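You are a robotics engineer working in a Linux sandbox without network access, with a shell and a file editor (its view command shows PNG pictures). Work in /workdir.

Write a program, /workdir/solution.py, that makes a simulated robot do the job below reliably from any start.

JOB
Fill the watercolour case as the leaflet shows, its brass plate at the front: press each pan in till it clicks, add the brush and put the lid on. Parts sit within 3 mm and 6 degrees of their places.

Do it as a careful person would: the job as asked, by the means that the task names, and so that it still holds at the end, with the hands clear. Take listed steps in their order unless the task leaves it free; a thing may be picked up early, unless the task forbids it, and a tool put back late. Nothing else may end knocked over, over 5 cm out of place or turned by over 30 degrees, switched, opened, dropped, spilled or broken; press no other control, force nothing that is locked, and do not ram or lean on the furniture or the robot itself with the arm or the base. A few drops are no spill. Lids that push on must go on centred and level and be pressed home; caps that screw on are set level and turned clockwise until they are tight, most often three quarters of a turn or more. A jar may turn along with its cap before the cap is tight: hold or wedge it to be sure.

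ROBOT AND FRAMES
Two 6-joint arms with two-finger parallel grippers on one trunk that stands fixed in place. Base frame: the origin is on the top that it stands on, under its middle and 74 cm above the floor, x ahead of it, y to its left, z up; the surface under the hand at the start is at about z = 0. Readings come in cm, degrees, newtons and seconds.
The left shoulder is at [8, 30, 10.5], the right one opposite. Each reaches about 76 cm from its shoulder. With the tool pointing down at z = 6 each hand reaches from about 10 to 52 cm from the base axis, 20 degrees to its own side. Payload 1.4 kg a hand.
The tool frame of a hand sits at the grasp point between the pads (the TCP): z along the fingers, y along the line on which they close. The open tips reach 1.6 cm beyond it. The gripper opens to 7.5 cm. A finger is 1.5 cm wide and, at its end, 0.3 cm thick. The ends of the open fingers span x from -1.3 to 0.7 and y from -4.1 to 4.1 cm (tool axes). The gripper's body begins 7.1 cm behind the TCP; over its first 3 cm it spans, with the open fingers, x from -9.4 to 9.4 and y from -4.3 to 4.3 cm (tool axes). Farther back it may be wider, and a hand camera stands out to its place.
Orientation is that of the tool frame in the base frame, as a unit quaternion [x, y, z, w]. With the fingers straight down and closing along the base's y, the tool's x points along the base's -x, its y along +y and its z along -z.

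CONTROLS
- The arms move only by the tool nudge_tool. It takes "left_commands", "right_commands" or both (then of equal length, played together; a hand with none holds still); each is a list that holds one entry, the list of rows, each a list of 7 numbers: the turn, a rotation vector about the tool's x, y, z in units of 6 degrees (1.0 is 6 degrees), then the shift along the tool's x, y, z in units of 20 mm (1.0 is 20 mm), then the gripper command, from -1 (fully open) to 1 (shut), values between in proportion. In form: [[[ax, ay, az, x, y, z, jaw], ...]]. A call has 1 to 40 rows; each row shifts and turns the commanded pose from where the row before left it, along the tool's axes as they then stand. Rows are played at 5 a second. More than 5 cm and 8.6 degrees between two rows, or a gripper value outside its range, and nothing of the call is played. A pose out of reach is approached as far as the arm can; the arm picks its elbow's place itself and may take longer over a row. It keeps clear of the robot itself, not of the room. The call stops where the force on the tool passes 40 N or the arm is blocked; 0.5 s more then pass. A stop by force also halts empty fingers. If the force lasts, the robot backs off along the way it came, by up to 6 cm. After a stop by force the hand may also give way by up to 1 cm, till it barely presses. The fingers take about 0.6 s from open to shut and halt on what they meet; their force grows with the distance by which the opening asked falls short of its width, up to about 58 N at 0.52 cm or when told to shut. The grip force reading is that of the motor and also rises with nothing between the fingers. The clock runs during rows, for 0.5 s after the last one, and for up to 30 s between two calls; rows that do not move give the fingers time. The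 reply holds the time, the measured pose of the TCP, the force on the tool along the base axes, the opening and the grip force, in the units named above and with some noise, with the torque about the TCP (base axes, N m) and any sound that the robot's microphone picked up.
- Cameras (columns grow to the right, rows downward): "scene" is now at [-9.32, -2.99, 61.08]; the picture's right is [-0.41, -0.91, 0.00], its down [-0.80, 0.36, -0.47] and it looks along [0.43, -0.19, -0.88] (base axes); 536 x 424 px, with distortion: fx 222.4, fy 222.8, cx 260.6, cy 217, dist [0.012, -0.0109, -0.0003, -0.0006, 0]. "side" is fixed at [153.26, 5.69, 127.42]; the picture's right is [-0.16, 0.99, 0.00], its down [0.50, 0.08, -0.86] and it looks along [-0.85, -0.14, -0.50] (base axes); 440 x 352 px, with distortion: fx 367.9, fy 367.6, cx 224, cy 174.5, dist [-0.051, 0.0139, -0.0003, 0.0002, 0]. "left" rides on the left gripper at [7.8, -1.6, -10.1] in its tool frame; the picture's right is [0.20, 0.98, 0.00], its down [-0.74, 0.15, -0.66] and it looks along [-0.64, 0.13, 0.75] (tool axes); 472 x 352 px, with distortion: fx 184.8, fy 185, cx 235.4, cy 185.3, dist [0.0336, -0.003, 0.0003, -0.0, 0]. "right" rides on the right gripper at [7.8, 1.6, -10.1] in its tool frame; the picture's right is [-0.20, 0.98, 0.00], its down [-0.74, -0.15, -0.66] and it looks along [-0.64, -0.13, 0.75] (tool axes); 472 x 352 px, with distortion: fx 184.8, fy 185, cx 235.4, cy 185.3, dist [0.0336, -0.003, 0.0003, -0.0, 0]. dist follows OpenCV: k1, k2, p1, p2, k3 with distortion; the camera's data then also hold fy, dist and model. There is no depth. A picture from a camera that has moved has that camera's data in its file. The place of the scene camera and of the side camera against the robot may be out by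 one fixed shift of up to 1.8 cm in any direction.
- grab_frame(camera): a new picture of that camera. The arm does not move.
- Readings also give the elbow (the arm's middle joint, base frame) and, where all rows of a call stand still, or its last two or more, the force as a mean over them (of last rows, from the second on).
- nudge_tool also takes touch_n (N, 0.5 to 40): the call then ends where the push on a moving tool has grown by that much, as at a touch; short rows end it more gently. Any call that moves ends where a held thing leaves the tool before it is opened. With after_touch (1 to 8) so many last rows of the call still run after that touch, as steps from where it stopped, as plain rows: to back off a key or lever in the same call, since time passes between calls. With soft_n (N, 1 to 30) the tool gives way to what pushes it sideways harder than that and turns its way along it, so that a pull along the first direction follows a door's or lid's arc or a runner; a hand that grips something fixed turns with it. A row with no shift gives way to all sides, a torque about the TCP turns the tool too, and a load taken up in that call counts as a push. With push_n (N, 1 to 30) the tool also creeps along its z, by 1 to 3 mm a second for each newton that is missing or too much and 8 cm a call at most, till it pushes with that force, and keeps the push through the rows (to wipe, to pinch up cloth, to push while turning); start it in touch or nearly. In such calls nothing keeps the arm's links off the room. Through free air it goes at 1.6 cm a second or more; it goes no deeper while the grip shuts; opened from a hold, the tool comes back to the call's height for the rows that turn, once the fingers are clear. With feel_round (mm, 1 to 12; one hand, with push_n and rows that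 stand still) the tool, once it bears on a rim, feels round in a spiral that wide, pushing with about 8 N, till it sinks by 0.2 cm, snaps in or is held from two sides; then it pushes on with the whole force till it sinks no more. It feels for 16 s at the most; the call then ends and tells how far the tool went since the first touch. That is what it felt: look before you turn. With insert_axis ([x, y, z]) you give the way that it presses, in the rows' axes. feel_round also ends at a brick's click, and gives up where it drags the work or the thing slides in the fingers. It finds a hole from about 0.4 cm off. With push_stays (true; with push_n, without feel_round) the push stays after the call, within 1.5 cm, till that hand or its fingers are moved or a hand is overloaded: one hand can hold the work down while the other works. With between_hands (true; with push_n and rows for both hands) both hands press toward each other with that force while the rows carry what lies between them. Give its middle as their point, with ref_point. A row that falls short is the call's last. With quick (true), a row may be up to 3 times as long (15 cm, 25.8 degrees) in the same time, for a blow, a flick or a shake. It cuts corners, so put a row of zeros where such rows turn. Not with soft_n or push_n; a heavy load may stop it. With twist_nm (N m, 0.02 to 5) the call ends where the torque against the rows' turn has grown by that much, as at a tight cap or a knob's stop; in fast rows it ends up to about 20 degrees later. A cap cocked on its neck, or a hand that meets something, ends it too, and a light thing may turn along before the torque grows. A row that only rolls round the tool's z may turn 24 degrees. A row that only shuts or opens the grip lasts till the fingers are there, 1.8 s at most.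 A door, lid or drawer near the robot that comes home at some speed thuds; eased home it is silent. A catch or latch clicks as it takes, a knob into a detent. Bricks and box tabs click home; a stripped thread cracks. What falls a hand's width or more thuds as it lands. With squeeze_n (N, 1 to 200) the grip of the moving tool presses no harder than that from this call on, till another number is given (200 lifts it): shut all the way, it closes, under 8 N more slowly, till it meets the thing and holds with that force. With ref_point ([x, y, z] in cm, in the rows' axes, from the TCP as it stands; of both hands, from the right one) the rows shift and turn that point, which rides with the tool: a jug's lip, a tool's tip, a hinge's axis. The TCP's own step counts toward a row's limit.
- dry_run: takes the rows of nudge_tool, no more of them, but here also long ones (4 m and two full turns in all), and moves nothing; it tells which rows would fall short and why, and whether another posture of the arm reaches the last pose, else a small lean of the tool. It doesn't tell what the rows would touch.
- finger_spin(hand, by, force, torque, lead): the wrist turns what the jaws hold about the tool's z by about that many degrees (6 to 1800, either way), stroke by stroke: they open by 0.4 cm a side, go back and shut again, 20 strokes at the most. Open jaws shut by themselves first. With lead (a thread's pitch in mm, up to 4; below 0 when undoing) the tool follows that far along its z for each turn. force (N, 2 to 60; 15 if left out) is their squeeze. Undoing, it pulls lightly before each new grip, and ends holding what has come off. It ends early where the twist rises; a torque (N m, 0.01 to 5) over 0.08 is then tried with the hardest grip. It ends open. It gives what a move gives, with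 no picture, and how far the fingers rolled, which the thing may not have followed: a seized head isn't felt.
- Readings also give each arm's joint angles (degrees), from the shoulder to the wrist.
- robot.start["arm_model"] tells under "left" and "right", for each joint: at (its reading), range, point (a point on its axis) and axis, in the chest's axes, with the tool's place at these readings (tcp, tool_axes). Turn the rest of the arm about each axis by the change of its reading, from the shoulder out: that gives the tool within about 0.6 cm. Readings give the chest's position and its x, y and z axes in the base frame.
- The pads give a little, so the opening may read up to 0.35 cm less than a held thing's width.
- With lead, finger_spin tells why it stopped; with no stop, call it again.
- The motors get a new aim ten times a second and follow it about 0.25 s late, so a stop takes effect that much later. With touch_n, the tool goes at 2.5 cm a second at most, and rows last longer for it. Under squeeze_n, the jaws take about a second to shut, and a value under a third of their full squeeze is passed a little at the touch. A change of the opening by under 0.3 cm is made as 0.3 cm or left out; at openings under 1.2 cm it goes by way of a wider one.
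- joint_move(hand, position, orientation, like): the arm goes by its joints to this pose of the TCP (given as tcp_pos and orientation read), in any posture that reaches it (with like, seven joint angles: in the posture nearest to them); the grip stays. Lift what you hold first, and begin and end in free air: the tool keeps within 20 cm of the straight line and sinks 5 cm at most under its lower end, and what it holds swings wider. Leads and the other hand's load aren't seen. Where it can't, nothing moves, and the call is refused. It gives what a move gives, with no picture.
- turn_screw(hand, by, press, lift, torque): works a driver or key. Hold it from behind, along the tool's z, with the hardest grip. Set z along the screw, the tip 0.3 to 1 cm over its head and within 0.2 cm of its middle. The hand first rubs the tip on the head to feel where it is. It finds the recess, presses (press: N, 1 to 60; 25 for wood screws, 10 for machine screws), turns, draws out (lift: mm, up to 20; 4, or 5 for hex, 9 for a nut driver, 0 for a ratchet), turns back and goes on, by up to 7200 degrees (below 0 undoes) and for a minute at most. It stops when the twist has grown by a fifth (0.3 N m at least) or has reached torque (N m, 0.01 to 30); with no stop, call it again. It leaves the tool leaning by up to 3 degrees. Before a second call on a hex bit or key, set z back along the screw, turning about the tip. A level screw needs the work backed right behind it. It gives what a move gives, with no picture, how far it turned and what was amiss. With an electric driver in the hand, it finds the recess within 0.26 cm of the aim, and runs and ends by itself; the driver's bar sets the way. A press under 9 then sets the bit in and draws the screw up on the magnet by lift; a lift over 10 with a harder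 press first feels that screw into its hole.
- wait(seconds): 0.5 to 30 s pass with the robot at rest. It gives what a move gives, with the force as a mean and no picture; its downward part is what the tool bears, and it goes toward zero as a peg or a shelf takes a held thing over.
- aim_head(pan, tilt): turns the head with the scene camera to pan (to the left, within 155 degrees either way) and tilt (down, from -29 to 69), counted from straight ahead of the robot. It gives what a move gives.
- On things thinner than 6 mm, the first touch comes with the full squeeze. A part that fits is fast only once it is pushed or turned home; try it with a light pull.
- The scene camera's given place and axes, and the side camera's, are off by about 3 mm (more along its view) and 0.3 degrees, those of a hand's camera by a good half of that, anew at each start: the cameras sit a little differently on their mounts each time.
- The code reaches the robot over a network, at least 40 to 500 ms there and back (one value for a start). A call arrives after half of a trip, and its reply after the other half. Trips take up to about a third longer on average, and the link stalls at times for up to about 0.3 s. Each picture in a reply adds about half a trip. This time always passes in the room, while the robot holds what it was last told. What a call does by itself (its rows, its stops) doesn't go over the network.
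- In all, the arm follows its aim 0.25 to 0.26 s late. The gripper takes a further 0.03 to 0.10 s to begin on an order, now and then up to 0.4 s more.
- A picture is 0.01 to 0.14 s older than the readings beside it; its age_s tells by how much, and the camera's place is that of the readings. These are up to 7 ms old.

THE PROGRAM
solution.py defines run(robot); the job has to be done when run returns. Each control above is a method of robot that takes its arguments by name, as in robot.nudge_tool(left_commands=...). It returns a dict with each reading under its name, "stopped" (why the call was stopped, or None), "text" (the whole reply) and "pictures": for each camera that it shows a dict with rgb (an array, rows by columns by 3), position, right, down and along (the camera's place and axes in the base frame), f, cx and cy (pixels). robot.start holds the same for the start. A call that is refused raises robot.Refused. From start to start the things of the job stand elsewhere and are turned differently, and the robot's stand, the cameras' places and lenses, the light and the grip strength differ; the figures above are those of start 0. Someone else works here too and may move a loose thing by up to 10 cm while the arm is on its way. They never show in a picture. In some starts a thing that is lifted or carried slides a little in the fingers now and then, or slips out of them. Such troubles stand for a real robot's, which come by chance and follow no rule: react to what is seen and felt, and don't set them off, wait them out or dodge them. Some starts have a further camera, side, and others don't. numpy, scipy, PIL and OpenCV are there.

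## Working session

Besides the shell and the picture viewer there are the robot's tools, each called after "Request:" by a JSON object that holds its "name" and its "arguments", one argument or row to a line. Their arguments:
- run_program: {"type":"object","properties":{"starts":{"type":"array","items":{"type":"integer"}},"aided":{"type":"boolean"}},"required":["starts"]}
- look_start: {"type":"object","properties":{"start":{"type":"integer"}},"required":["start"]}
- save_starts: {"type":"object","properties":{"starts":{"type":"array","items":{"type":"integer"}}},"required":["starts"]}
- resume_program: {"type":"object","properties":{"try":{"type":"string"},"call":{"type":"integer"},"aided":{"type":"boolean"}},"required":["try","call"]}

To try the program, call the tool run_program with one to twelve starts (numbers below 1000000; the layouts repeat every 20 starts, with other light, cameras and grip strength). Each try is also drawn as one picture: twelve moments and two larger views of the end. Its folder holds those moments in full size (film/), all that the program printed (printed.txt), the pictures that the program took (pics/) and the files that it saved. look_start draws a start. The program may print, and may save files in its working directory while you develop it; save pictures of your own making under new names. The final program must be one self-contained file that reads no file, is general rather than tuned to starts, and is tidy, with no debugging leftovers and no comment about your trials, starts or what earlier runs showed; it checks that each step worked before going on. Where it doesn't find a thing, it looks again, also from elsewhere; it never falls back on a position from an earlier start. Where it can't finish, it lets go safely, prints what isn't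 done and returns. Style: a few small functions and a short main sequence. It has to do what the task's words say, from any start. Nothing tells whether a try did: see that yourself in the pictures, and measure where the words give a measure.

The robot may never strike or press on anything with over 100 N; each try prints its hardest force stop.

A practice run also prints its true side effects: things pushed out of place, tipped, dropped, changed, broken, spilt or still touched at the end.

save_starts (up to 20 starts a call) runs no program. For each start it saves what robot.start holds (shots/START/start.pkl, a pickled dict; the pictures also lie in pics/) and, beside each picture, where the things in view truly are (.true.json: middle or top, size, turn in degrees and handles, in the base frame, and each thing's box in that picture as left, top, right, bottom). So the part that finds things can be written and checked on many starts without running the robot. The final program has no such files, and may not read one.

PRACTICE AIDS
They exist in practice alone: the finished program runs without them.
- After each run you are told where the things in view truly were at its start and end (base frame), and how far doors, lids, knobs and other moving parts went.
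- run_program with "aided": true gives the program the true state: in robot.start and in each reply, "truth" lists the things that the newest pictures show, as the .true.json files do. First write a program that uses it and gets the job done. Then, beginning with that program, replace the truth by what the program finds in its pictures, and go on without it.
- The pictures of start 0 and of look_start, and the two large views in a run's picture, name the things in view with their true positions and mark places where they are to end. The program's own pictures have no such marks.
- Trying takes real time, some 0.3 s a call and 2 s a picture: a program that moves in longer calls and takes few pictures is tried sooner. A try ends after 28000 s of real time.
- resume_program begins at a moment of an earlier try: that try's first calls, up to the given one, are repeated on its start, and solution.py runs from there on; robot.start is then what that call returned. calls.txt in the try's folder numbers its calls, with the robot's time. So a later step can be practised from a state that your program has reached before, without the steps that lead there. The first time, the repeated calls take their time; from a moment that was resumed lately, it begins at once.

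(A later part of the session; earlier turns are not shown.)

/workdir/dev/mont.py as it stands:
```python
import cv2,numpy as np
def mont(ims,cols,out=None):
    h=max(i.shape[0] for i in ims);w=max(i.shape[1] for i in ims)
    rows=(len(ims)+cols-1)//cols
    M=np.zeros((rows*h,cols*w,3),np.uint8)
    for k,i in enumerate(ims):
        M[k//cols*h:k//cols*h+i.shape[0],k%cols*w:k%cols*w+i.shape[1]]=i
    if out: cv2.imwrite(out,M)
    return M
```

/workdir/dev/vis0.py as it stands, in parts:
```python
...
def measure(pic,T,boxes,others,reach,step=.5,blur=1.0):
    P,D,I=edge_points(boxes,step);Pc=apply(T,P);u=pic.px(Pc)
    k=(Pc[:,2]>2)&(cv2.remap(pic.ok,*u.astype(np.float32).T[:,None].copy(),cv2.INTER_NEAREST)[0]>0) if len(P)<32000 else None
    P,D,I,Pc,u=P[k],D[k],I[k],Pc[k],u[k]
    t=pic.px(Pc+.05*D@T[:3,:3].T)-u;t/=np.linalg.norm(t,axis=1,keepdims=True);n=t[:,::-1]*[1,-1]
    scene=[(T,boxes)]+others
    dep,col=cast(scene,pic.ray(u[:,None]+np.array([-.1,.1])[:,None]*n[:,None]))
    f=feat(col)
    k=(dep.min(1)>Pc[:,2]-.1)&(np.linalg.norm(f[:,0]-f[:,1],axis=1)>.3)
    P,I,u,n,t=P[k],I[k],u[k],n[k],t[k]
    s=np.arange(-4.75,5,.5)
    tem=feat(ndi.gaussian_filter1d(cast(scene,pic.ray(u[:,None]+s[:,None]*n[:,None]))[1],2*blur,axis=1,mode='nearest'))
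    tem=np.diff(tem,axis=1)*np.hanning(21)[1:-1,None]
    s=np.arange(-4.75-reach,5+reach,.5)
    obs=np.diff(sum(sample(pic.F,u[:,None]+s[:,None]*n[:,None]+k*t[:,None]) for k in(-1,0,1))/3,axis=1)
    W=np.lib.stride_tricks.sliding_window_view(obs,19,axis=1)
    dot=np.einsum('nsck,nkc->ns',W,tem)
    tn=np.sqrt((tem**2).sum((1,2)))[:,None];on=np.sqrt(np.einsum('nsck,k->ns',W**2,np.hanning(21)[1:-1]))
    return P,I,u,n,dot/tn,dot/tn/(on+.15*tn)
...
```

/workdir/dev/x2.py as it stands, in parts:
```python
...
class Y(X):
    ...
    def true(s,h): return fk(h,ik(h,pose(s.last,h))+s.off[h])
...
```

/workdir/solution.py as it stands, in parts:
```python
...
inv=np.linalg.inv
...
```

```bash
cd /workdir; mkdir -p src; cat > src/a_geo.py <<'E'
"""Fills the watercolour case as its leaflet shows: twelve pans, then the brush, then the lid.

Things are modelled as coloured boxes. The head camera finds them roughly; the hand cameras fit
the models to their edges, which also tells how far the arm's readings are out. Lengths are in cm,
angles in degrees, and a pose is a 4 x 4 matrix.
"""
import itertools

import cv2
import numpy as np
from numpy.linalg import inv, norm
from scipy import ndimage
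from scipy.optimize import least_squares
from scipy.spatial.transform import Rotation


class Trouble(Exception):
    """A step did not work."""


# ---------------------------------------------------------------- poses

def pose(position=(0, 0, 0), rotation=np.eye(3)):
    matrix = np.eye(4)
    matrix[:3, :3], matrix[:3, 3] = rotation, position
    return matrix


def shift(x=0, y=0, z=0):
    return pose((x, y, z))


def turn(axes, angles):
    return pose(rotation=Rotation.from_euler(axes, angles, degrees=True).as_matrix())


def flat(x, y, z, yaw):
    return shift(x, y, z) @ turn("Z", yaw)


def twist(change):
    return pose(change[3:], Rotation.from_rotvec(change[:3], degrees=True).as_matrix())


def untwist(matrix):
    return np.r_[Rotation.from_matrix(matrix[:3, :3]).as_rotvec(degrees=True), matrix[:3, 3]]


def apply(matrix, points):
    return np.asarray(points, float) @ matrix[:3, :3].T + matrix[:3, 3]


def yaw_of(matrix):
    return np.degrees(np.arctan2(matrix[1, 0], matrix[0, 0]))


def tilt_of(matrix):
    return np.degrees(np.arccos(np.clip(matrix[2, 2], -1, 1)))


def apart(a, b):
    return norm(a[:2, 3] - b[:2, 3])


E
cat > src/c_arm.py <<'E'
# ---------------------------------------------------------------- the arms

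UPPER_ARM, FOREARM, WRIST, TOOL = 26.4, (-6.0, 24.5), 7.4, (4.4, 0, 16.63)
LOWEST = np.array([-140, -60, 25, -80, -80, -113])
HIGHEST = np.array([140, 110, 165, 82, 80, 113])
TIP = 1.6          # the fingertips lie this far beyond the TCP
FULL_GAP = 7.5


class Arm:
    """One arm. Poses given to it are true ones: it allows for the offsets of its joints."""

    def __init__(self, robot, hand):
        self.robot, self.hand, self.reply = robot, hand, robot.start
        self.side = 1 if hand == "left" else -1
        self.base = np.array([6.0, 30.0 * self.side, 10.5])
        self.offsets = np.zeros(6)
        self.sightings = []
        self.aim = self.reading()
        self.gap = FULL_GAP
        self.mount = inv(self.reading()) @ camera_pose(robot.start["pictures"][hand])

    def forward(self, q):
        return (pose(self.base) @ turn("Z", q[0]) @ shift(2) @ turn("Y", q[1]) @ shift(z=UPPER_ARM)
                @ turn("Y", q[2]) @ shift(FOREARM[0], 0, FOREARM[1]) @ turn("Y", q[3]) @ shift(z=WRIST)
                @ turn("XZ", q[4:]) @ pose(TOOL))

    def polar(self, tool):
        """Bearing, radius and height of the wrist, then the tool's pitch, swing and roll."""
        x, y, z = apply(tool, -np.array(TOOL)) - self.base
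        bearing = np.degrees(np.arctan2(y, x))
        pitch, swing, roll = Rotation.from_matrix((turn("Z", -bearing) @ tool)[:3, :3]).as_euler("YXZ", degrees=True)
        return np.array([bearing, np.hypot(x, y), z, pitch % 360, swing, roll])

    def from_polar(self, p):
        return pose(self.base) @ turn("Z", p[0]) @ shift(p[1], 0, p[2]) @ turn("YXZ", p[3:]) @ pose(TOOL)

    def joints(self, tool):
        bearing, r, z, pitch, swing, roll = self.polar(tool)
        r, z = r - 2 - WRIST * np.sin(np.radians(pitch)), z - WRIST * np.cos(np.radians(pitch))
        a, b = UPPER_ARM, np.hypot(*FOREARM)
        bend = np.arccos(np.clip((r * r + z * z - a * a - b * b) / (2 * a * b), -1, 1))
        shoulder = np.degrees(np.arctan2(r, z) - np.arctan2(b * np.sin(bend), a + b * np.cos(bend)))
        elbow = np.degrees(bend - np.arctan2(*FOREARM))
        return np.array([bearing, shoulder, elbow, pitch - shoulder - elbow, swing, roll])

    def reading(self):
        return pose(self.reply[self.hand + "_tcp_pos"],
                    Rotation.from_quat(self.reply[self.hand + "_orientation"]).as_matrix())

    def tool(self):
        return self.forward(self.joints(self.reading()) + self.offsets)

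    def as_read(self, tool):
        return self.forward(self.joints(tool) - self.offsets)

    def play(self, aims, **options):
        """Sends the commanded pose through the given ones, a row each."""
        rows = []
        for aim in aims:
            change = untwist(inv(self.aim) @ aim)
            rows.append([*(change[:3] / 6).tolist(), *(change[3:] / 2).tolist(), 1 - 2 * self.gap / FULL_GAP])
            self.aim = aim
        for first in range(0, len(rows), 40):
            self.reply = self.robot.nudge_tool(**{self.hand + "_commands": [rows[first:first + 40]]}, **options)
            if self.reply["stopped"]:
                self.aim = self.reading()
                break
        return self.reply["stopped"]

    def path(self, start, end, step):
        a, b = self.polar(start), self.polar(end)
        marks = [self.from_polar(a + (b - a) * t) for t in np.linspace(0, 1, 9)]
        parts = np.array([untwist(inv(p) @ q) for p, q in zip(marks, marks[1:])])
        count = int(np.ceil(8 * max(norm(parts[:, :3], axis=1).max() / 8, norm(parts[:, 3:], axis=1).max() / step, .1)))
        return [self.from_polar(a + (b - a) * t) for t in np.linspace(0, 1, count + 1)[1:]]

    def move(self, *targets, step=3.5, **options):
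        aims = [self.aim]
        for target in targets:
            aims += self.path(aims[-1], self.as_read(target), step)
        return self.play(aims[1:], **options)

    def set_gap(self, gap, **options):
        self.gap = gap
        self.play([self.aim], **options)

    def width(self):
        return self.reply[self.hand + "_finger_gap"]

E
cat > dev/e4.py <<'E'
def camera_pose(p): return pose(p['position'],Rotation.from_matrix(np.array([p['right'],p['down'],p['along']]).T).as_matrix())
def run(robot):
    import sys
    sys.stdout=open('out.txt','w');np.set_printoptions(precision=2,suppress=True,linewidth=200)
    A=Arm(robot,'right');rng=np.random.default_rng(0)
    D=turn('Y',180)
    def miss(B): return untwist(A.reading()@inv(B))[:3],A.reading()[:3,3]-B[:3,3]
    for x,y,yaw in((35,-12,90),(24,-20,0),(28,-8,80),(36,-22,10)):
        B=flat(x,y,8,yaw)@D;qt=A.joints(B)
        for mode in 'ABCD':
            A.move(shift(rng.uniform(-3,3),rng.uniform(-3,3),3)@B,shift(z=3)@B)
            A.move(B,step=1);out=[miss(B)[1]*10]
            for it in range(4):
                qc=A.joints(A.aim)+qt-A.joints(A.reading())
                band=np.array([.25,.65,.8,-.55,-.35,.6])
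                seq={'A':[0],'B':[1.8,-1.5,1.1,-.6,0],'C':[-3,-3,-2,-1,-.4,0],'D':[-2.5,-2.5,0]}[mode]
                A.play([A.forward(qc+k*band) for k in seq]);out.append(miss(B)[1]*10)
            for k in range(2):
                A.play([shift(z=-.2)@A.aim,shift(z=-.4)@A.aim]);out.append(miss(B)[1]*10)
            print(mode,' '.join(str(np.round(o,1)) for o in out),A.reply['time_s'])
E
cat src/a_geo.py src/c_arm.py dev/e4.py > solution.py
```

```text
(no output)
```

Request:
{"name": "run_program", "arguments": {
  "starts": [4],
  "aided": true
}}

```text
start 4: the program ran to its end; ended at 165 s after 128 calls; force stops 0; side effects: none; picture: runs/006_start4/film.png
truly, at the start (base frame, cm): watercolour case middle [28.8, -16.5, 1.9], turned -87.0 degrees; round watercolour brush middle [32.8, -57.2, 2.2], turned -87.0 degrees; clear case lid middle [32.1, -44.6, 2.7], turned 3.0 degrees; teal watercolour pan middle [26.0, 22.1, 1.9], turned -51.0 degrees; red watercolour pan middle [25.5, 15.6, 1.9], turned 105.0 degrees; black watercolour pan middle [25.4, 8.4, 1.9], turned -85.0 degrees; yellow watercolour pan middle [25.9, 2.4, 1.9], turned -85.0 degrees; brown watercolour pan middle [32.9, 21.0, 1.9], turned -85.0 degrees; blue watercolour pan middle [33.4, 15.0, 1.9], turned -85.0 degrees; white watercolour pan middle [33.9, 9.0, 1.9], turned -85.0 degrees; purple watercolour pan middle [35.7, 2.9, 1.9], turned 13.0 degrees; orange watercolour pan middle [41.4, 21.7, 1.9], turned -85.0 degrees; grey watercolour pan middle [41.9, 15.7, 1.9], turned -85.0 degrees; green watercolour pan middle [42.3, 9.7, 1.9], turned -85.0 degrees; pink watercolour pan middle [42.8, 3.7, 1.9], turned -85.0 degrees; paint pan board middle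 [33.6, 12.0, 0.5], turned -85.0 degrees
truly, at the end (base frame, cm): watercolour case middle [28.8, -16.5, 1.9], turned -87.0 degrees; round watercolour brush middle [32.8, -57.2, 2.2], turned -87.0 degrees; clear case lid middle [32.1, -44.6, 2.7], turned 3.0 degrees; teal watercolour pan middle [26.0, 22.1, 1.9], turned -51.0 degrees; red watercolour pan middle [25.5, 15.6, 1.9], turned 105.0 degrees; black watercolour pan middle [25.4, 8.4, 1.9], turned -85.0 degrees; yellow watercolour pan middle [25.9, 2.4, 1.9], turned -85.0 degrees; brown watercolour pan middle [32.9, 21.0, 1.9], turned -85.0 degrees; blue watercolour pan middle [33.4, 15.0, 1.9], turned -85.0 degrees; white watercolour pan middle [33.9, 9.0, 1.9], turned -85.0 degrees; purple watercolour pan middle [35.7, 2.9, 1.9], turned 13.0 degrees; orange watercolour pan middle [41.4, 21.7, 1.9], turned -85.0 degrees; grey watercolour pan middle [41.9, 15.7, 1.9], turned -85.0 degrees; green watercolour pan middle [42.3, 9.7, 1.9], turned -85.0 degrees; pink watercolour pan middle [42.8, 3.7, 1.9], turned -85.0 degrees; paint pan board middle [33.6, 12.0, 0.5], turned -85.0 degrees
```

```bash
cd /workdir; cat runs/006*/out.txt
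```

```text
A [ 0.2 -0.6  2.1] [ 0.8 -0.1  0.3] [ 0.3  0.  -1.3] [ 0.1  0.1 -1.3] [-0.2  0.5 -1.2] [-1.7 -0.4 -4.6] [-1.7  0.3 -7.3] 9.7
B [-0.4 -1.5  6.3] [-0.7  0.5 -6.2] [-0.6  0.1 -1.8] [ 0.9  0.6 -0.8] [-0.5  0.2 -0.2] [ 0.8  0.6 -1.4] [ 0.4  0.5 -5.1] 20.8
C [-1.4  2.1  0. ] [ 2.7 -3.   5.6] [ 0.4 -0.8 -0.1] [-0.1 -0.5 -1.7] [0.  0.4 0. ] [-0.1  1.1 -1.5] [-0.6  0.6 -6.9] 32.5
D [-2.1  1.4  0.1] [ 3.2 -1.9  4.6] [ 0.3 -1.5  2.2] [-1.2  0.9  1.1] [-0.7  0.7 -0.3] [-0.3  0.9 -6.1] [  0.   -0.1 -10.2] 41.9
A [0.2 0.7 4.5] [-0.5  0.1 -0.6] [-0.9 -0.2 -1.4] [-0.7 -0.4 -1.4] [ 0.  -0.3 -1.4] [ 1.8  0.7 -2.6] [ 1.5  0.5 -5.4] 51.3
B [-0.5  0.5  2.6] [-1.7 -0.1 -3.7] [ 1.2 -0.3  1.6] [ 0.6  0.  -0.1] [-1.4 -1.3 -1.6] [ 0.6 -0.5 -2. ] [ 1.  -0.1 -5.1] 62.2
C [-0.7  0.2  1.1] [ 1.  -1.4  1.8] [ 0.3 -0.8 -0.4] [ 1.3 -0.3  0.6] [-0.6  0.6 -1.6] [-1.3  0.5 -3.9] [-0.7  1.  -7.4] 74.0
D [ 0.8 -0.1  3.8] [-0.5 -1.4  0. ] [ 1.3 -0.2 -0.2] [-0.6  0.7  0.7] [ 0.6  1.8 -0.2] [-0.2  1.1 -4.8] [ 0.   1.1 -9.1] 83.1
A [-0.5 -0.4 -0.6] [-0.4 -0.2 -1.7] [ 0.6 -0.1 -0.8] [ 0.1 -0.2  0.4] [ 0.1 -0.1  0.4] [0.8 1.3 0.1] [ 1.1  1.6 -1.5] 92.4
B [-2.1  2.4  4.5] [-0.3 -2.1 -6.4] [ 1.3 -1.1 -1.7] [0.2 0.3 0.8] [-0.7  0.6  0.9] [ 0.4  1.4 -0.8] [ 0.6  1.1 -2.9] 103.1
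C [-1.4  1.9  4.5] [ 2.3 -1.5  1.5] [-0.1  0.8 -1.1] [-0.8 -0.9  0.1] [1.2 0.2 0.2] [ 1.3  0.1 -4.8] [ 1.2  0.5 -8.2] 114.9
D [ 0.5 -0.6  0.1] [-0.8  1.3  3.3] [-0.6  0.8  1. ] [ 1.3 -0.4  0.3] [-0.3 -0.8  1.2] [-0.2 -0.4 -3.4] [-0.3 -0.6 -8.5] 124.0
A [-2.2 -0.8 -1.5] [-1.3 -0.7 -1.2] [-1.2 -0.3 -1.1] [-0.5  0.2 -0.7] [-0.5  0.3 -0.6] [ 2.8  1.  -1.3] [ 3.   1.  -4.5] 132.9
B [-2.5  2.2  0.5] [-1.1 -1.1 -2.4] [ 1.4 -0.3  0.9] [ 0.1 -0.3 -0.9] [-0.9 -0.9  0.1] [ 0.3 -0.6 -0.6] [ 1.  -0.1 -3.3] 143.8
C [-3.2  0.2 -1.4] [ 2.8 -1.5  5.7] [-0.8 -0.7 -0.3] [ 0.6 -0.2  0.4] [0.7 0.7 0.7] [ 0.7  1.1 -3.9] [-0.4  0.9 -7.7] 155.3
D [-1.3 -0.7 -1.1] [ 2.4 -0.7  6.2] [-1.5 -0.1 -1.8] [ 0.2  0.8 -0.6] [0.9 0.1 1.9] [-0.3  0.  -2.2] [-1.6 -0.3 -6.6] 164.5
```

```bash
cd /workdir; cat > src/b_vis.py <<'E'
# ---------------------------------------------------------------- fitting models to pictures

EDGES = np.array([(i, j) for i, j in itertools.combinations(range(8), 2) if i ^ j in (1, 2, 4)])
FACES = np.array([[0, 1, 2], [4, 5, 6], [0, 1, 4], [2, 3, 6], [0, 2, 4], [1, 3, 5]])  # the top comes last
SHADES = np.array([.62, .62, .62, .62, .62, 1])
CONTRAST = np.float32([[2, -2, 0], [0, -1.5, 1.5], [1 / 3, 1 / 3, 1 / 3]]).T / 130


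def camera_pose(data):
    axes = np.array([data["right"], data["down"], data["along"]]).T
    return pose(data["position"], Rotation.from_matrix(axes).as_matrix())


def sample(image, pixels):
    pixels = pixels.astype(np.float32)
    return cv2.remap(image, pixels[..., 0], pixels[..., 1], cv2.INTER_LINEAR)


class Picture:
    """An undistorted picture, its camera's pose, and the solids known to be in the way."""

    def __init__(self, data):
        self.lens = np.array([[data["f"], 0, data["cx"]], [0, data.get("fy", data["f"]), data["cy"]], [0, 0, 1.0]])
        distortion = np.array(data.get("dist", np.zeros(5)), float)
        self.rgb = cv2.undistort(np.float32(data["rgb"]), self.lens, distortion)
        inside = cv2.undistort(np.ones(self.rgb.shape[:2], np.uint8), self.lens, distortion)
        self.clear = cv2.erode(inside, np.ones((9, 9)), borderValue=0)
        self.place = camera_pose(data)
        self.in_the_way = []

    def project(self, points):
        seen = apply(inv(self.place), points) @ self.lens.T
        return seen[..., :2] / np.maximum(seen[..., 2:], .1)

    def rays(self, pixels):
        return np.dstack([pixels, np.ones(pixels.shape[:2])]) @ (self.place[:3, :3] @ inv(self.lens)).T

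    def hide(self, solids, margin):
        """Leaves the pixels that the solids cover out of all fits."""
        covered = np.zeros_like(self.clear)
        for corners, _ in solids:
            cv2.fillConvexPoly(covered, cv2.convexHull(np.int32(self.project(corners).round())), 1)
        self.clear[cv2.dilate(covered, np.ones((2 * margin + 1,) * 2)) > 0] = 0

    def render(self, solids, pixels):
        """Depth and colour that the solids would show at these pixels."""
        rays = self.rays(pixels).reshape(-1, 3).astype(np.float32)
        u, v = pixels.reshape(-1, 2).T.copy()
        depth, colours = np.full(len(rays), 1e3), np.full((len(rays), 3), TABLE, np.float32)
        for corners, colour in solids:
            outline = self.project(corners)
            low, high = outline.min(0), outline.max(0)
            near = np.flatnonzero((u > low[0]) & (u < high[0]) & (v > low[1]) & (v < high[1]))
            a, b, c = corners[FACES.T]
            normals = np.cross(b - a, c - a)
            normals *= np.sign(((a - corners.mean(0)) * normals).sum(1))[:, None]
            slopes = normals @ rays[near].T + 1e-12
            meets = ((a - self.place[:3, 3]) * normals).sum(1)[:, None] / slopes
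            entries = np.where(slopes < 0, meets, 0)
            entry = entries.max(0)
            hit = (entry < np.where(slopes > 0, meets, 1e3).min(0)) & (entry < depth[near])
            depth[near[hit]] = entry[hit]
            colours[near[hit]] = SHADES[entries[:, hit].argmax(0), None] * colour
        return depth.reshape(pixels.shape[:2]), colours.reshape(*pixels.shape[:2], 3)


def placed(where, solids):
    return [(apply(where, corners), colour) for corners, colour in solids]


def edge_points(solids, spacing):
    ends = np.concatenate([corners[EDGES] for corners, _ in solids])
    spans = ends[:, 1] - ends[:, 0]
    counts = (norm(spans, axis=1) / spacing).astype(int)
    which = np.repeat(np.arange(len(ends)), counts)
    share = (np.concatenate([np.arange(count) for count in counts]) + .5) / counts[which]
    return ends[which, 0] + share[:, None] * spans[which], spans[which]


def match_edges(picture, solids, around, reach, spacing):
    """For points on the visible edges: how well the picture matches at each half pixel across the edge."""
    points, spans = edge_points(solids, spacing)
    pixels = picture.project(points)
    along = picture.project(points + .01 * spans) - pixels
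    along /= norm(along, axis=1, keepdims=True) + 1e-9
    across = along[:, ::-1] * [1, -1]
    scene = solids + around + picture.in_the_way

    def strip(keep, steps):
        return pixels[keep, None] + np.asarray(steps)[:, None] * across[keep, None]

    keep = np.flatnonzero(sample(picture.clear, pixels[None])[0])
    if len(keep):
        depth, colours = picture.render(scene, strip(keep, [-.1, .1]))
        visible = depth.min(1) > apply(inv(picture.place), points[keep])[:, 2] - .1
        keep = keep[visible & (norm((colours[:, 0] - colours[:, 1]) @ CONTRAST, axis=1) > .25)]
    if len(keep) < 12:
        return None
    window = np.hanning(21)[1:-1]
    model = ndimage.gaussian_filter1d(picture.render(scene, strip(keep, np.arange(-4.75, 5, .5)))[1], 2, axis=1)
    model = np.diff(model @ CONTRAST, axis=1) * window[:, None]
    line = strip(keep, np.arange(-4.75 - reach, 5 + reach, .5))
    seen = sum(sample(picture.rgb, line + k * along[keep, None]) for k in (-1, 0, 1)) @ CONTRAST / 3
    seen = np.lib.stride_tricks.sliding_window_view(np.diff(seen, axis=1), len(window), axis=1)
    size = norm(model, axis=(1, 2))[:, None]
    response = np.einsum("nsck,nkc->ns", seen, model) / size
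    likeness = response / (np.sqrt(np.einsum("nsck,k->ns", seen ** 2, window)) + .15 * size)
    return points[keep], across[keep], response, likeness


def nearest_peaks(response, likeness, expected, width):
    """Where each edge point is seen, near where it is expected, and with what weight."""
    steps = (np.arange(1, response.shape[1] - 1) - (response.shape[1] - 1) / 2) / 2
    before, here, after = response[:, :-2], response[:, 1:-1], response[:, 2:]
    merit = (here > before) * (here >= after) * np.clip(likeness[:, 1:-1] - .2, 0, 1)
    best = np.arange(len(here)), (merit * np.exp(-((steps - expected[:, None]) / width) ** 2 / 4.5)).argmax(1)
    found = steps[best[1]] + np.clip((before - after)[best] / np.minimum((before - 2 * here + after)[best], -1e-9), -1, 1) / 4
    return found, merit[best] / (1 + ((found - expected) / width) ** 2) ** 2


def fit(picture, guess, solids, play, around=(), reaches=(8, 3), spacing=.25):
    """The pose at which the solids match the picture, and the share of their edges that then do.

    play says how far the guess may be out: three turns and three shifts, in the thing's own axes.
    """
    change, prior, share = np.zeros(6), np.diag(1 / np.square(play)), 0
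    for reach in reaches:
        start, current = change, guess @ twist(change)
        matched = match_edges(picture, placed(current, solids), list(around), reach, spacing)
        if matched is None:
            return current, 0
        points, across, response, likeness = matched
        own, pixels = apply(inv(current), points), picture.project(points)

        def moved(trial):
            return ((picture.project(apply(guess @ twist(trial), own)) - pixels) * across).sum(1)

        slopes = np.stack([moved(start + step) * 1e3 for step in np.eye(6) * 1e-3], 1)
        expected = np.zeros(len(points))
        if reach > 4:
            shifts = np.mgrid[-reach:reach + 1, -reach:reach + 1].reshape(2, -1).T @ across.T
            columns = np.clip(np.rint(2 * (shifts + reach)).astype(int), 0, 4 * reach)
            expected = shifts[np.maximum(likeness, 0)[np.arange(len(points)), columns].sum(1).argmax()]
        for width in (4, 3, 2, 1.5, 1) if reach > 4 else (1.5, 1, .8, .8):
            found, weight = nearest_peaks(response, likeness, expected, width)
            change = change + np.linalg.solve(slopes.T @ (slopes * weight[:, None]) + prior,
                                              slopes.T @ (weight * (found - moved(change))) - prior @ change)
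            expected = moved(change)
        share = np.mean(weight > .15)
        DEBUG[:] = pixels + expected[:, None] * across, weight, found - expected, own, across
    return guess @ twist(change), share


E
cat > src/b_mod.py <<'E'
# ---------------------------------------------------------------- what the things look like

DEBUG = []
TABLE, WOOD, STEEL, PLASTIC, DARK = (185, 158, 120), (135, 85, 55), (185, 185, 183), (215, 210, 205), (60, 60, 60)
PAINTS = {"white": (215, 212, 205), "yellow": (220, 175, 30), "orange": (225, 100, 30), "red": (185, 35, 40),
          "pink": (220, 115, 160), "purple": (105, 55, 150), "blue": (35, 65, 150), "teal": (30, 145, 140),
          "green": (55, 135, 45), "brown": (105, 58, 35), "grey": (120, 120, 122), "black": (35, 35, 36)}
PAN_WIDTH, PAN_LENGTH, PAN_HEIGHT = 3.0, 4.4, 1.9
FLOOR, PLATE, WALL = 1.3, 1.7, 3.8   # heights in the case
PITCH = 3.8                          # between the pockets of a row, and from the middle to each row


def block(x, y, z, colour):
    return np.array(list(itertools.product(x, y, z)), float), colour


def both(half):
    return -half, half


def pan_model(colour):
    x, y, paint = PAN_WIDTH / 2, PAN_LENGTH / 2, PAINTS[colour]
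    return [block(both(x), both(y), (0, .8), PLASTIC), block(both(x), both(y), (.8, 1.73), paint),
            block(both(x), both(y), (1.73, 1.75), PLASTIC), block(both(x - .15), both(y - .15), (1.75, PAN_HEIGHT), paint)]


def case_model():
    """x runs along the case and y to its back, away from the brass plate."""
    level, x, y = (FLOOR, PLATE), 1.54, 2.24
    solids = [block(both(12.5), both(8.8), (0, FLOOR), WOOD), block(both(11.7), both(PITCH - y), level, STEEL)]
    solids += [block((i * PITCH - PITCH / 2 + x, i * PITCH + PITCH / 2 - x), both(8), level, STEEL) for i in range(-2, 3)]
    for s in (-1, 1):
        solids += [block(both(12.5), (8.02 * s, 8.8 * s), (0, WALL), WOOD), block((11.72 * s, 12.5 * s), both(8.8), (0, WALL), WOOD),
                   block(both(11.72), ((PITCH + y) * s, 8.02 * s), level, STEEL),
                   block(((2.5 * PITCH + x) * s, 11.72 * s), both(8.02), level, STEEL)]
    return solids


FG=dict(z0=1.6,a0=-.25,b0=.75,t0=.22,a1=-2.2,b1=1.15,t1=.48)
def finger_model(gap,g=FG):
    """The two fingertips, then the two roots, in the tool frame."""
    levels = [(g['z0'], g['a0'], g['b0'], g['t0']), (-1.6, g['a1'], g['b1'], g['t1']), (-6.8, -5.2, 2.1, 2.0)]  # z, least x, most x, thickness
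    return [(np.array([(level[i], side * (gap / 2 + j * level[3]), level[0])
                       for i in (1, 2) for j in (0, 1) for level in levels[k:k + 2]]), DARK)
            for k in (0, 1) for side in (-1, 1)]


E
cat > dev/dv.py <<'E'
import sys,pickle,json,time,os
for f in sorted(os.listdir('/workdir/src')):
    if f[0]<'x': exec(compile(open('/workdir/src/'+f).read(),f,'exec')) if f not in('b_vis.py',) else None
    if f=='b_mod.py': exec(compile(open('/workdir/src/b_vis.py').read(),'b_vis.py','exec'))
from mont import mont
np.set_printoptions(precision=2,suppress=True,linewidth=200)
def rd(r,h): return pose(r[h+'_tcp_pos'],Rotation.from_quat(r[h+'_orientation']).as_matrix())
def draw(pic,z=2,crop=None,text='',flip=True,dots=None):
    im=cv2.resize(np.uint8(np.clip(pic.rgb[...,::-1],0,255)),None,fx=z,fy=z,interpolation=cv2.INTER_CUBIC)
    for D in (dots if dots is not None else [DEBUG]):
        if D:
            for p,w in zip(D[0],D[1]): cv2.circle(im,tuple(np.rint((p+.5)*z-.5).astype(int).tolist()),1,(0,255,0) if w>.15 else (0,0,255),-1)
    if crop is not None: im=cv2.getRectSubPix(im,(int(crop[2]*z),int(crop[3]*z)),(float(crop[0]*z),float(crop[1]*z)))
    if flip: im=im[::-1,::-1].copy()
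    cv2.putText(im,text,(5,22),0,.7,(0,255,255),2);return im
def start(s): return pickle.load(open(f'/workdir/shots/{s}/start.pkl','rb'))
def truth(s):
    t={}
    for c in ('scene','left','right','side'):
        p=f'/workdir/shots/{s}/pics/000_{c}.true.json'
        if os.path.exists(p):
            for x in json.load(open(p))['things']: t[x['name']]=x
    return t
def refine(items,make,g,keys,iters=4,play=(3,3,3,2,2,2),spacing=.25,sg=.3):
    """items: [pic,pose,around]; returns refined geometry. The prior on poses stays at the first guess."""
    g=dict(g);first=[i[1] for i in items]
    for it in range(iters):
        H=np.eye(len(keys))/sg**2;b=np.zeros(len(keys));qs=[]
        for item,T0 in zip(items,first):
            pic,T,ar=item[:3];S=make(g,item);T,q=fit(pic,T0,S,play,ar,(8,3,3),spacing);item[1]=T;qs.append(q)
            if q<.3: continue
            px,w,r,own,n=DEBUG;P=edge_points(S,spacing)[0]
            from scipy.spatial import cKDTree
            idx=cKDTree(P).query(own)[1];u=pic.project(apply(T,own))
            pr=lambda T,P:((pic.project(apply(T,P))-u)*n).sum(1)
            Jp=np.stack([pr(T@twist(e),own)*1e3 for e in np.eye(6)*1e-3],1);Jg=[]
            for k in keys:
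                P2=edge_points(make({**g,k:g[k]+1e-6},item),spacing)[0]
                if len(P2)!=len(P): P2=2*P-edge_points(make({**g,k:g[k]-1e-6},item),spacing)[0]
                Jg.append(pr(T,own+(P2-P)[idx]*1e3)*1e3)
            Jg=np.array(Jg).T;W=w[:,None];Pr=np.diag(1/np.square(play))
            A=inv(Jp.T@(W*Jp)+Pr);C=Jg.T@(W*Jp)
            H+=Jg.T@(W*Jg)-C@A@C.T;b+=Jg.T@(w*r)-C@A@(Jp.T@(w*r)-Pr@untwist(inv(T0)@T))
        for k,v in zip(keys,np.linalg.solve(H,b)): g[k]+=v
        print(it,round(np.mean(qs),3),{k:round(float(g[k]),3) for k in keys})
    return g
E
cat > dev/t7.py <<'E'
from dv import *
items=[]
for s in range(20):
    d=start(s)
    for h in('left','right'):
        pic=Picture(d['pictures'][h]);T=rd(d,h);S=placed(T,finger_model(7.5));pic.clear[205:]=0
        items.append([pic,T,S[2:],T,s,h])
g=refine(items,lambda g,i:finger_model(7.5,g)[:2],{k:v+1e-3 for k,v in FG.items()},['a0','b0','t0','a1','b1','t1','z0'],4,play=(.1,.1,.1,.2,.2,.2),spacing=.2)
ims=[];X=[]
for pic,T,ar,T0,s,h in items:
    T,q=fit(pic,T0,finger_model(7.5,g)[:2],(.1,.1,.1,.25,.25,.25),ar,(8,3,3),.2);X.append([*untwist(inv(T0)@T)[3:],q])
    if s in(0,4,14): ims.append(draw(pic,4,(235,175,170,90),f'{s}{h} {q:.2f}'))
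X=np.array(X);print(X.T,X.mean(0),X.std(0));mont(ims,2,'view/a.png')
E
python3 dev/t7.py
```

```text
0 0.654 {'a0': -0.385, 'b0': 0.693, 't0': 0.234, 'a1': -2.726, 'b1': 0.864, 't1': 0.665, 'z0': 1.51}
1 0.923 {'a0': -0.458, 'b0': 0.68, 't0': 0.251, 'a1': -2.927, 'b1': 0.749, 't1': 0.757, 'z0': 1.481}
2 0.943 {'a0': -0.477, 'b0': 0.673, 't0': 0.257, 'a1': -2.989, 'b1': 0.72, 't1': 0.778, 'z0': 1.473}
3 0.943 {'a0': -0.478, 'b0': 0.672, 't0': 0.258, 'a1': -3.01, 'b1': 0.711, 't1': 0.785, 'z0': 1.472}
[[ 0.05  0.08 -0.2  -0.14  0.03 -0.09 -0.1   0.06  0.08  0.01 -0.22  0.43 -0.24  0.48  0.21 -0.06 -0.2   0.12  0.14  0.29 -0.44 -0.1  -0.01 -0.12  0.01  0.05  0.17 -0.19  0.27  0.17 -0.27 -0.22
   0.06  0.13 -0.1   0.03 -0.26  0.11  0.11 -0.15]
 [-0.07  0.01 -0.16  0.05 -0.07  0.06  0.01 -0.04  0.09 -0.02 -0.02  0.13 -0.16  0.06 -0.14 -0.1   0.06  0.17  0.08  0.    0.01  0.07  0.01 -0.13 -0.08  0.18  0.28 -0.18 -0.11  0.02  0.21 -0.12
  -0.3  -0.2   0.11  0.06  0.14 -0.04 -0.2  -0.14]
 [-0.01  0.19  0.15  0.08 -0.06 -0.05  0.04 -0.16 -0.05 -0.21 -0.13 -0.31  0.16 -0.3  -0.2  -0.15  0.03 -0.07  0.06  0.1   0.17  0.01  0.09  0.34 -0.06 -0.07  0.    0.13 -0.13 -0.22  0.06  0.22
   0.02 -0.15  0.24  0.16  0.    0.09 -0.19  0.15]
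 [ 1.    0.96  0.98  0.9   1.    0.95  0.94  0.92  1.    0.95  0.95  0.87  0.89  0.93  0.98  0.95  1.    0.98  0.93  0.79  1.    0.98  1.    1.    1.    1.    0.97  0.92  0.99  0.81  0.98  1.
   0.97  0.75  1.    0.91  1.    0.92  0.8   0.9 ]] [-0.   -0.01  0.    0.94] [0.19 0.13 0.15 0.06]
```

View /workdir/view/a.png

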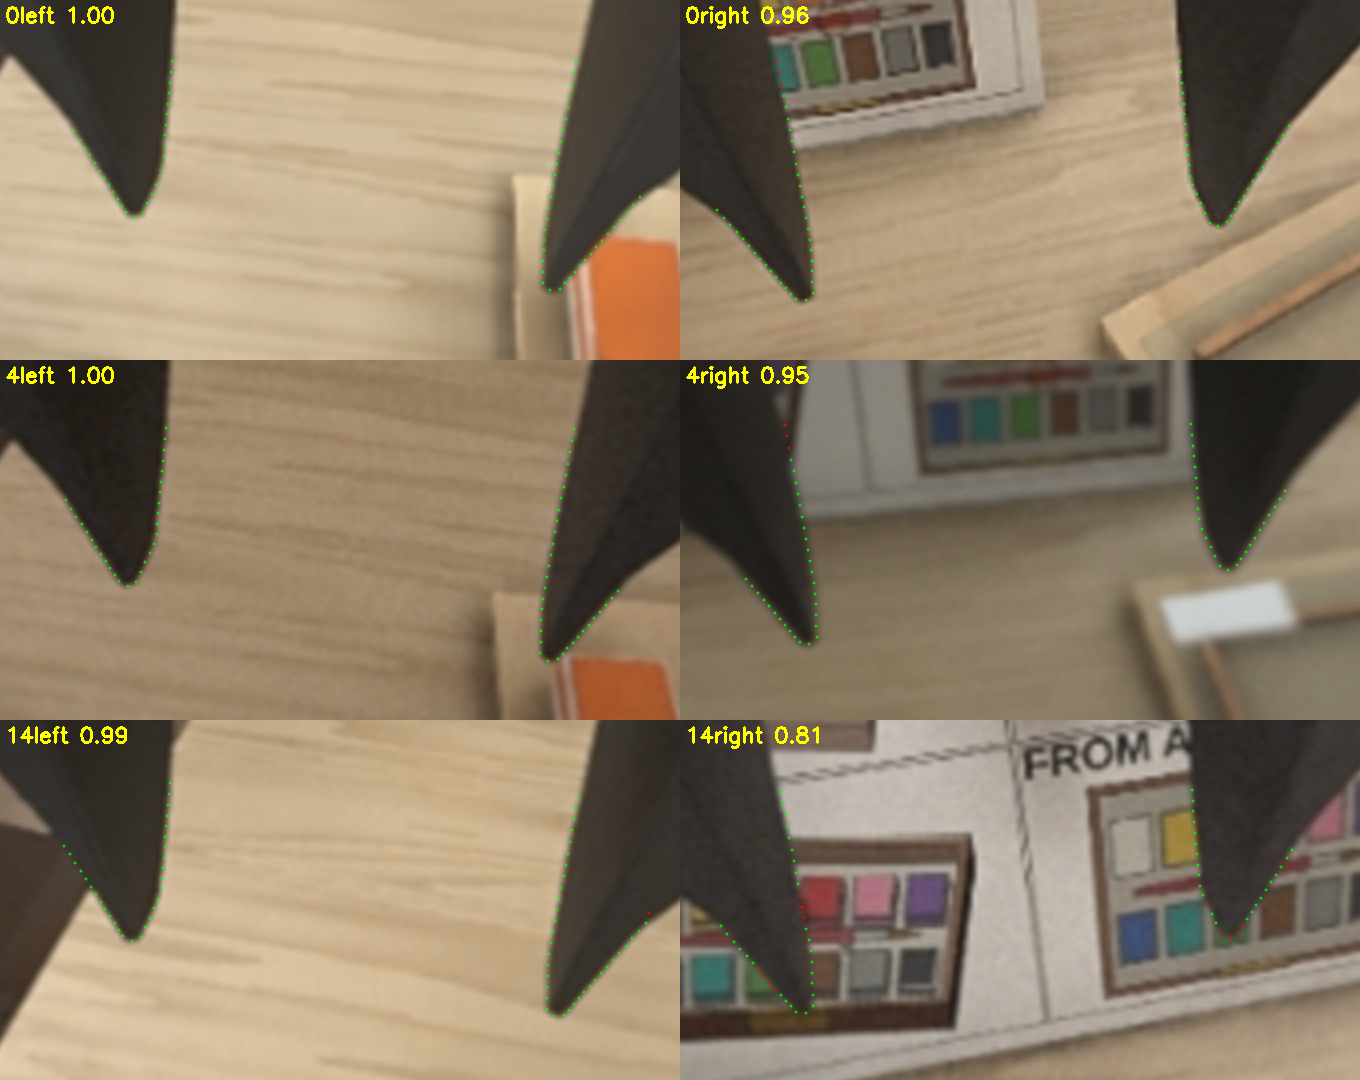

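```bash
cd /workdir && ls -R src dev | head -60 && cat src/a_geo.py src/b_mod.py
```

```text
dev:
ba0.pkl
ba0.py
dv.py
e1.py
e2.py
e3.py
e4.py
kin.py
mk.sh
mont.py
show.py
t1.pkl
t1.py
t2.py
t3.pkl
t3.py
t4.py
t5.py
t6.py
t7.py
vis0.py
x2.py
xl.py
xlib.py

src:
a_geo.py
b_mod.py
b_vis.py
c_arm.py
"""Fills the watercolour case as its leaflet shows: twelve pans, then the brush, then the lid.

Things are modelled as coloured boxes. The head camera finds them roughly; the hand cameras fit
the models to their edges, which also tells how far the arm's readings are out. Lengths are in cm,
angles in degrees, and a pose is a 4 x 4 matrix.
"""
import itertools

import cv2
import numpy as np
from numpy.linalg import inv, norm
from scipy import ndimage
from scipy.optimize import least_squares
from scipy.spatial.transform import Rotation


class Trouble(Exception):
    """A step did not work."""


# ---------------------------------------------------------------- poses

def pose(position=(0, 0, 0), rotation=np.eye(3)):
    matrix = np.eye(4)
    matrix[:3, :3], matrix[:3, 3] = rotation, position
    return matrix


def shift(x=0, y=0, z=0):
    return pose((x, y, z))


def turn(axes, angles):
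    return pose(rotation=Rotation.from_euler(axes, angles, degrees=True).as_matrix())


def flat(x, y, z, yaw):
    return shift(x, y, z) @ turn("Z", yaw)


def twist(change):
    return pose(change[3:], Rotation.from_rotvec(change[:3], degrees=True).as_matrix())


def untwist(matrix):
    return np.r_[Rotation.from_matrix(matrix[:3, :3]).as_rotvec(degrees=True), matrix[:3, 3]]


def apply(matrix, points):
    return np.asarray(points, float) @ matrix[:3, :3].T + matrix[:3, 3]


def yaw_of(matrix):
    return np.degrees(np.arctan2(matrix[1, 0], matrix[0, 0]))


def tilt_of(matrix):
    return np.degrees(np.arccos(np.clip(matrix[2, 2], -1, 1)))


def apart(a, b):
    return norm(a[:2, 3] - b[:2, 3])


# ---------------------------------------------------------------- what the things look like

DEBUG = []
TABLE, WOOD, STEEL, PLASTIC, DARK = (185, 158, 120), (135, 85, 55), (185, 185, 183), (215, 210, 205), (60, 60, 60)
PAINTS = {"white": (215, 212, 205), "yellow": (220, 175, 30), "orange": (225, 100, 30), "red": (185, 35, 40),
          "pink": (220, 115, 160), "purple": (105, 55, 150), "blue": (35, 65, 150), "teal": (30, 145, 140),
          "green": (55, 135, 45), "brown": (105, 58, 35), "grey": (120, 120, 122), "black": (35, 35, 36)}
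PAN_WIDTH, PAN_LENGTH, PAN_HEIGHT = 3.0, 4.4, 1.9
FLOOR, PLATE, WALL = 1.3, 1.7, 3.8   # heights in the case
PITCH = 3.8                          # between the pockets of a row, and from the middle to each row


def block(x, y, z, colour):
    return np.array(list(itertools.product(x, y, z)), float), colour


def both(half):
    return -half, half


def pan_model(colour):
    x, y, paint = PAN_WIDTH / 2, PAN_LENGTH / 2, PAINTS[colour]
    return [block(both(x), both(y), (0, .8), PLASTIC), block(both(x), both(y), (.8, 1.73), paint),
            block(both(x), both(y), (1.73, 1.75), PLASTIC), block(both(x - .15), both(y - .15), (1.75, PAN_HEIGHT), paint)]


def case_model():
    """x runs along the case and y to its back, away from the brass plate."""
    level, x, y = (FLOOR, PLATE), 1.54, 2.24
    solids = [block(both(12.5), both(8.8), (0, FLOOR), WOOD), block(both(11.7), both(PITCH - y), level, STEEL)]
    solids += [block((i * PITCH - PITCH / 2 + x, i * PITCH + PITCH / 2 - x), both(8), level, STEEL) for i in range(-2, 3)]
    for s in (-1, 1):
        solids += [block(both(12.5), (8.02 * s, 8.8 * s), (0, WALL), WOOD), block((11.72 * s, 12.5 * s), both(8.8), (0, WALL), WOOD),
                   block(both(11.72), ((PITCH + y) * s, 8.02 * s), level, STEEL),
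                   block(((2.5 * PITCH + x) * s, 11.72 * s), both(8.02), level, STEEL)]
    return solids


FG=dict(z0=1.6,a0=-.25,b0=.75,t0=.22,a1=-2.2,b1=1.15,t1=.48)
def finger_model(gap,g=FG):
    """The two fingertips, then the two roots, in the tool frame."""
    levels = [(g['z0'], g['a0'], g['b0'], g['t0']), (-1.6, g['a1'], g['b1'], g['t1']), (-6.8, -5.2, 2.1, 2.0)]  # z, least x, most x, thickness
    return [(np.array([(level[i], side * (gap / 2 + j * level[3]), level[0])
                       for i in (1, 2) for j in (0, 1) for level in levels[k:k + 2]]), DARK)
            for k in (0, 1) for side in (-1, 1)]
```

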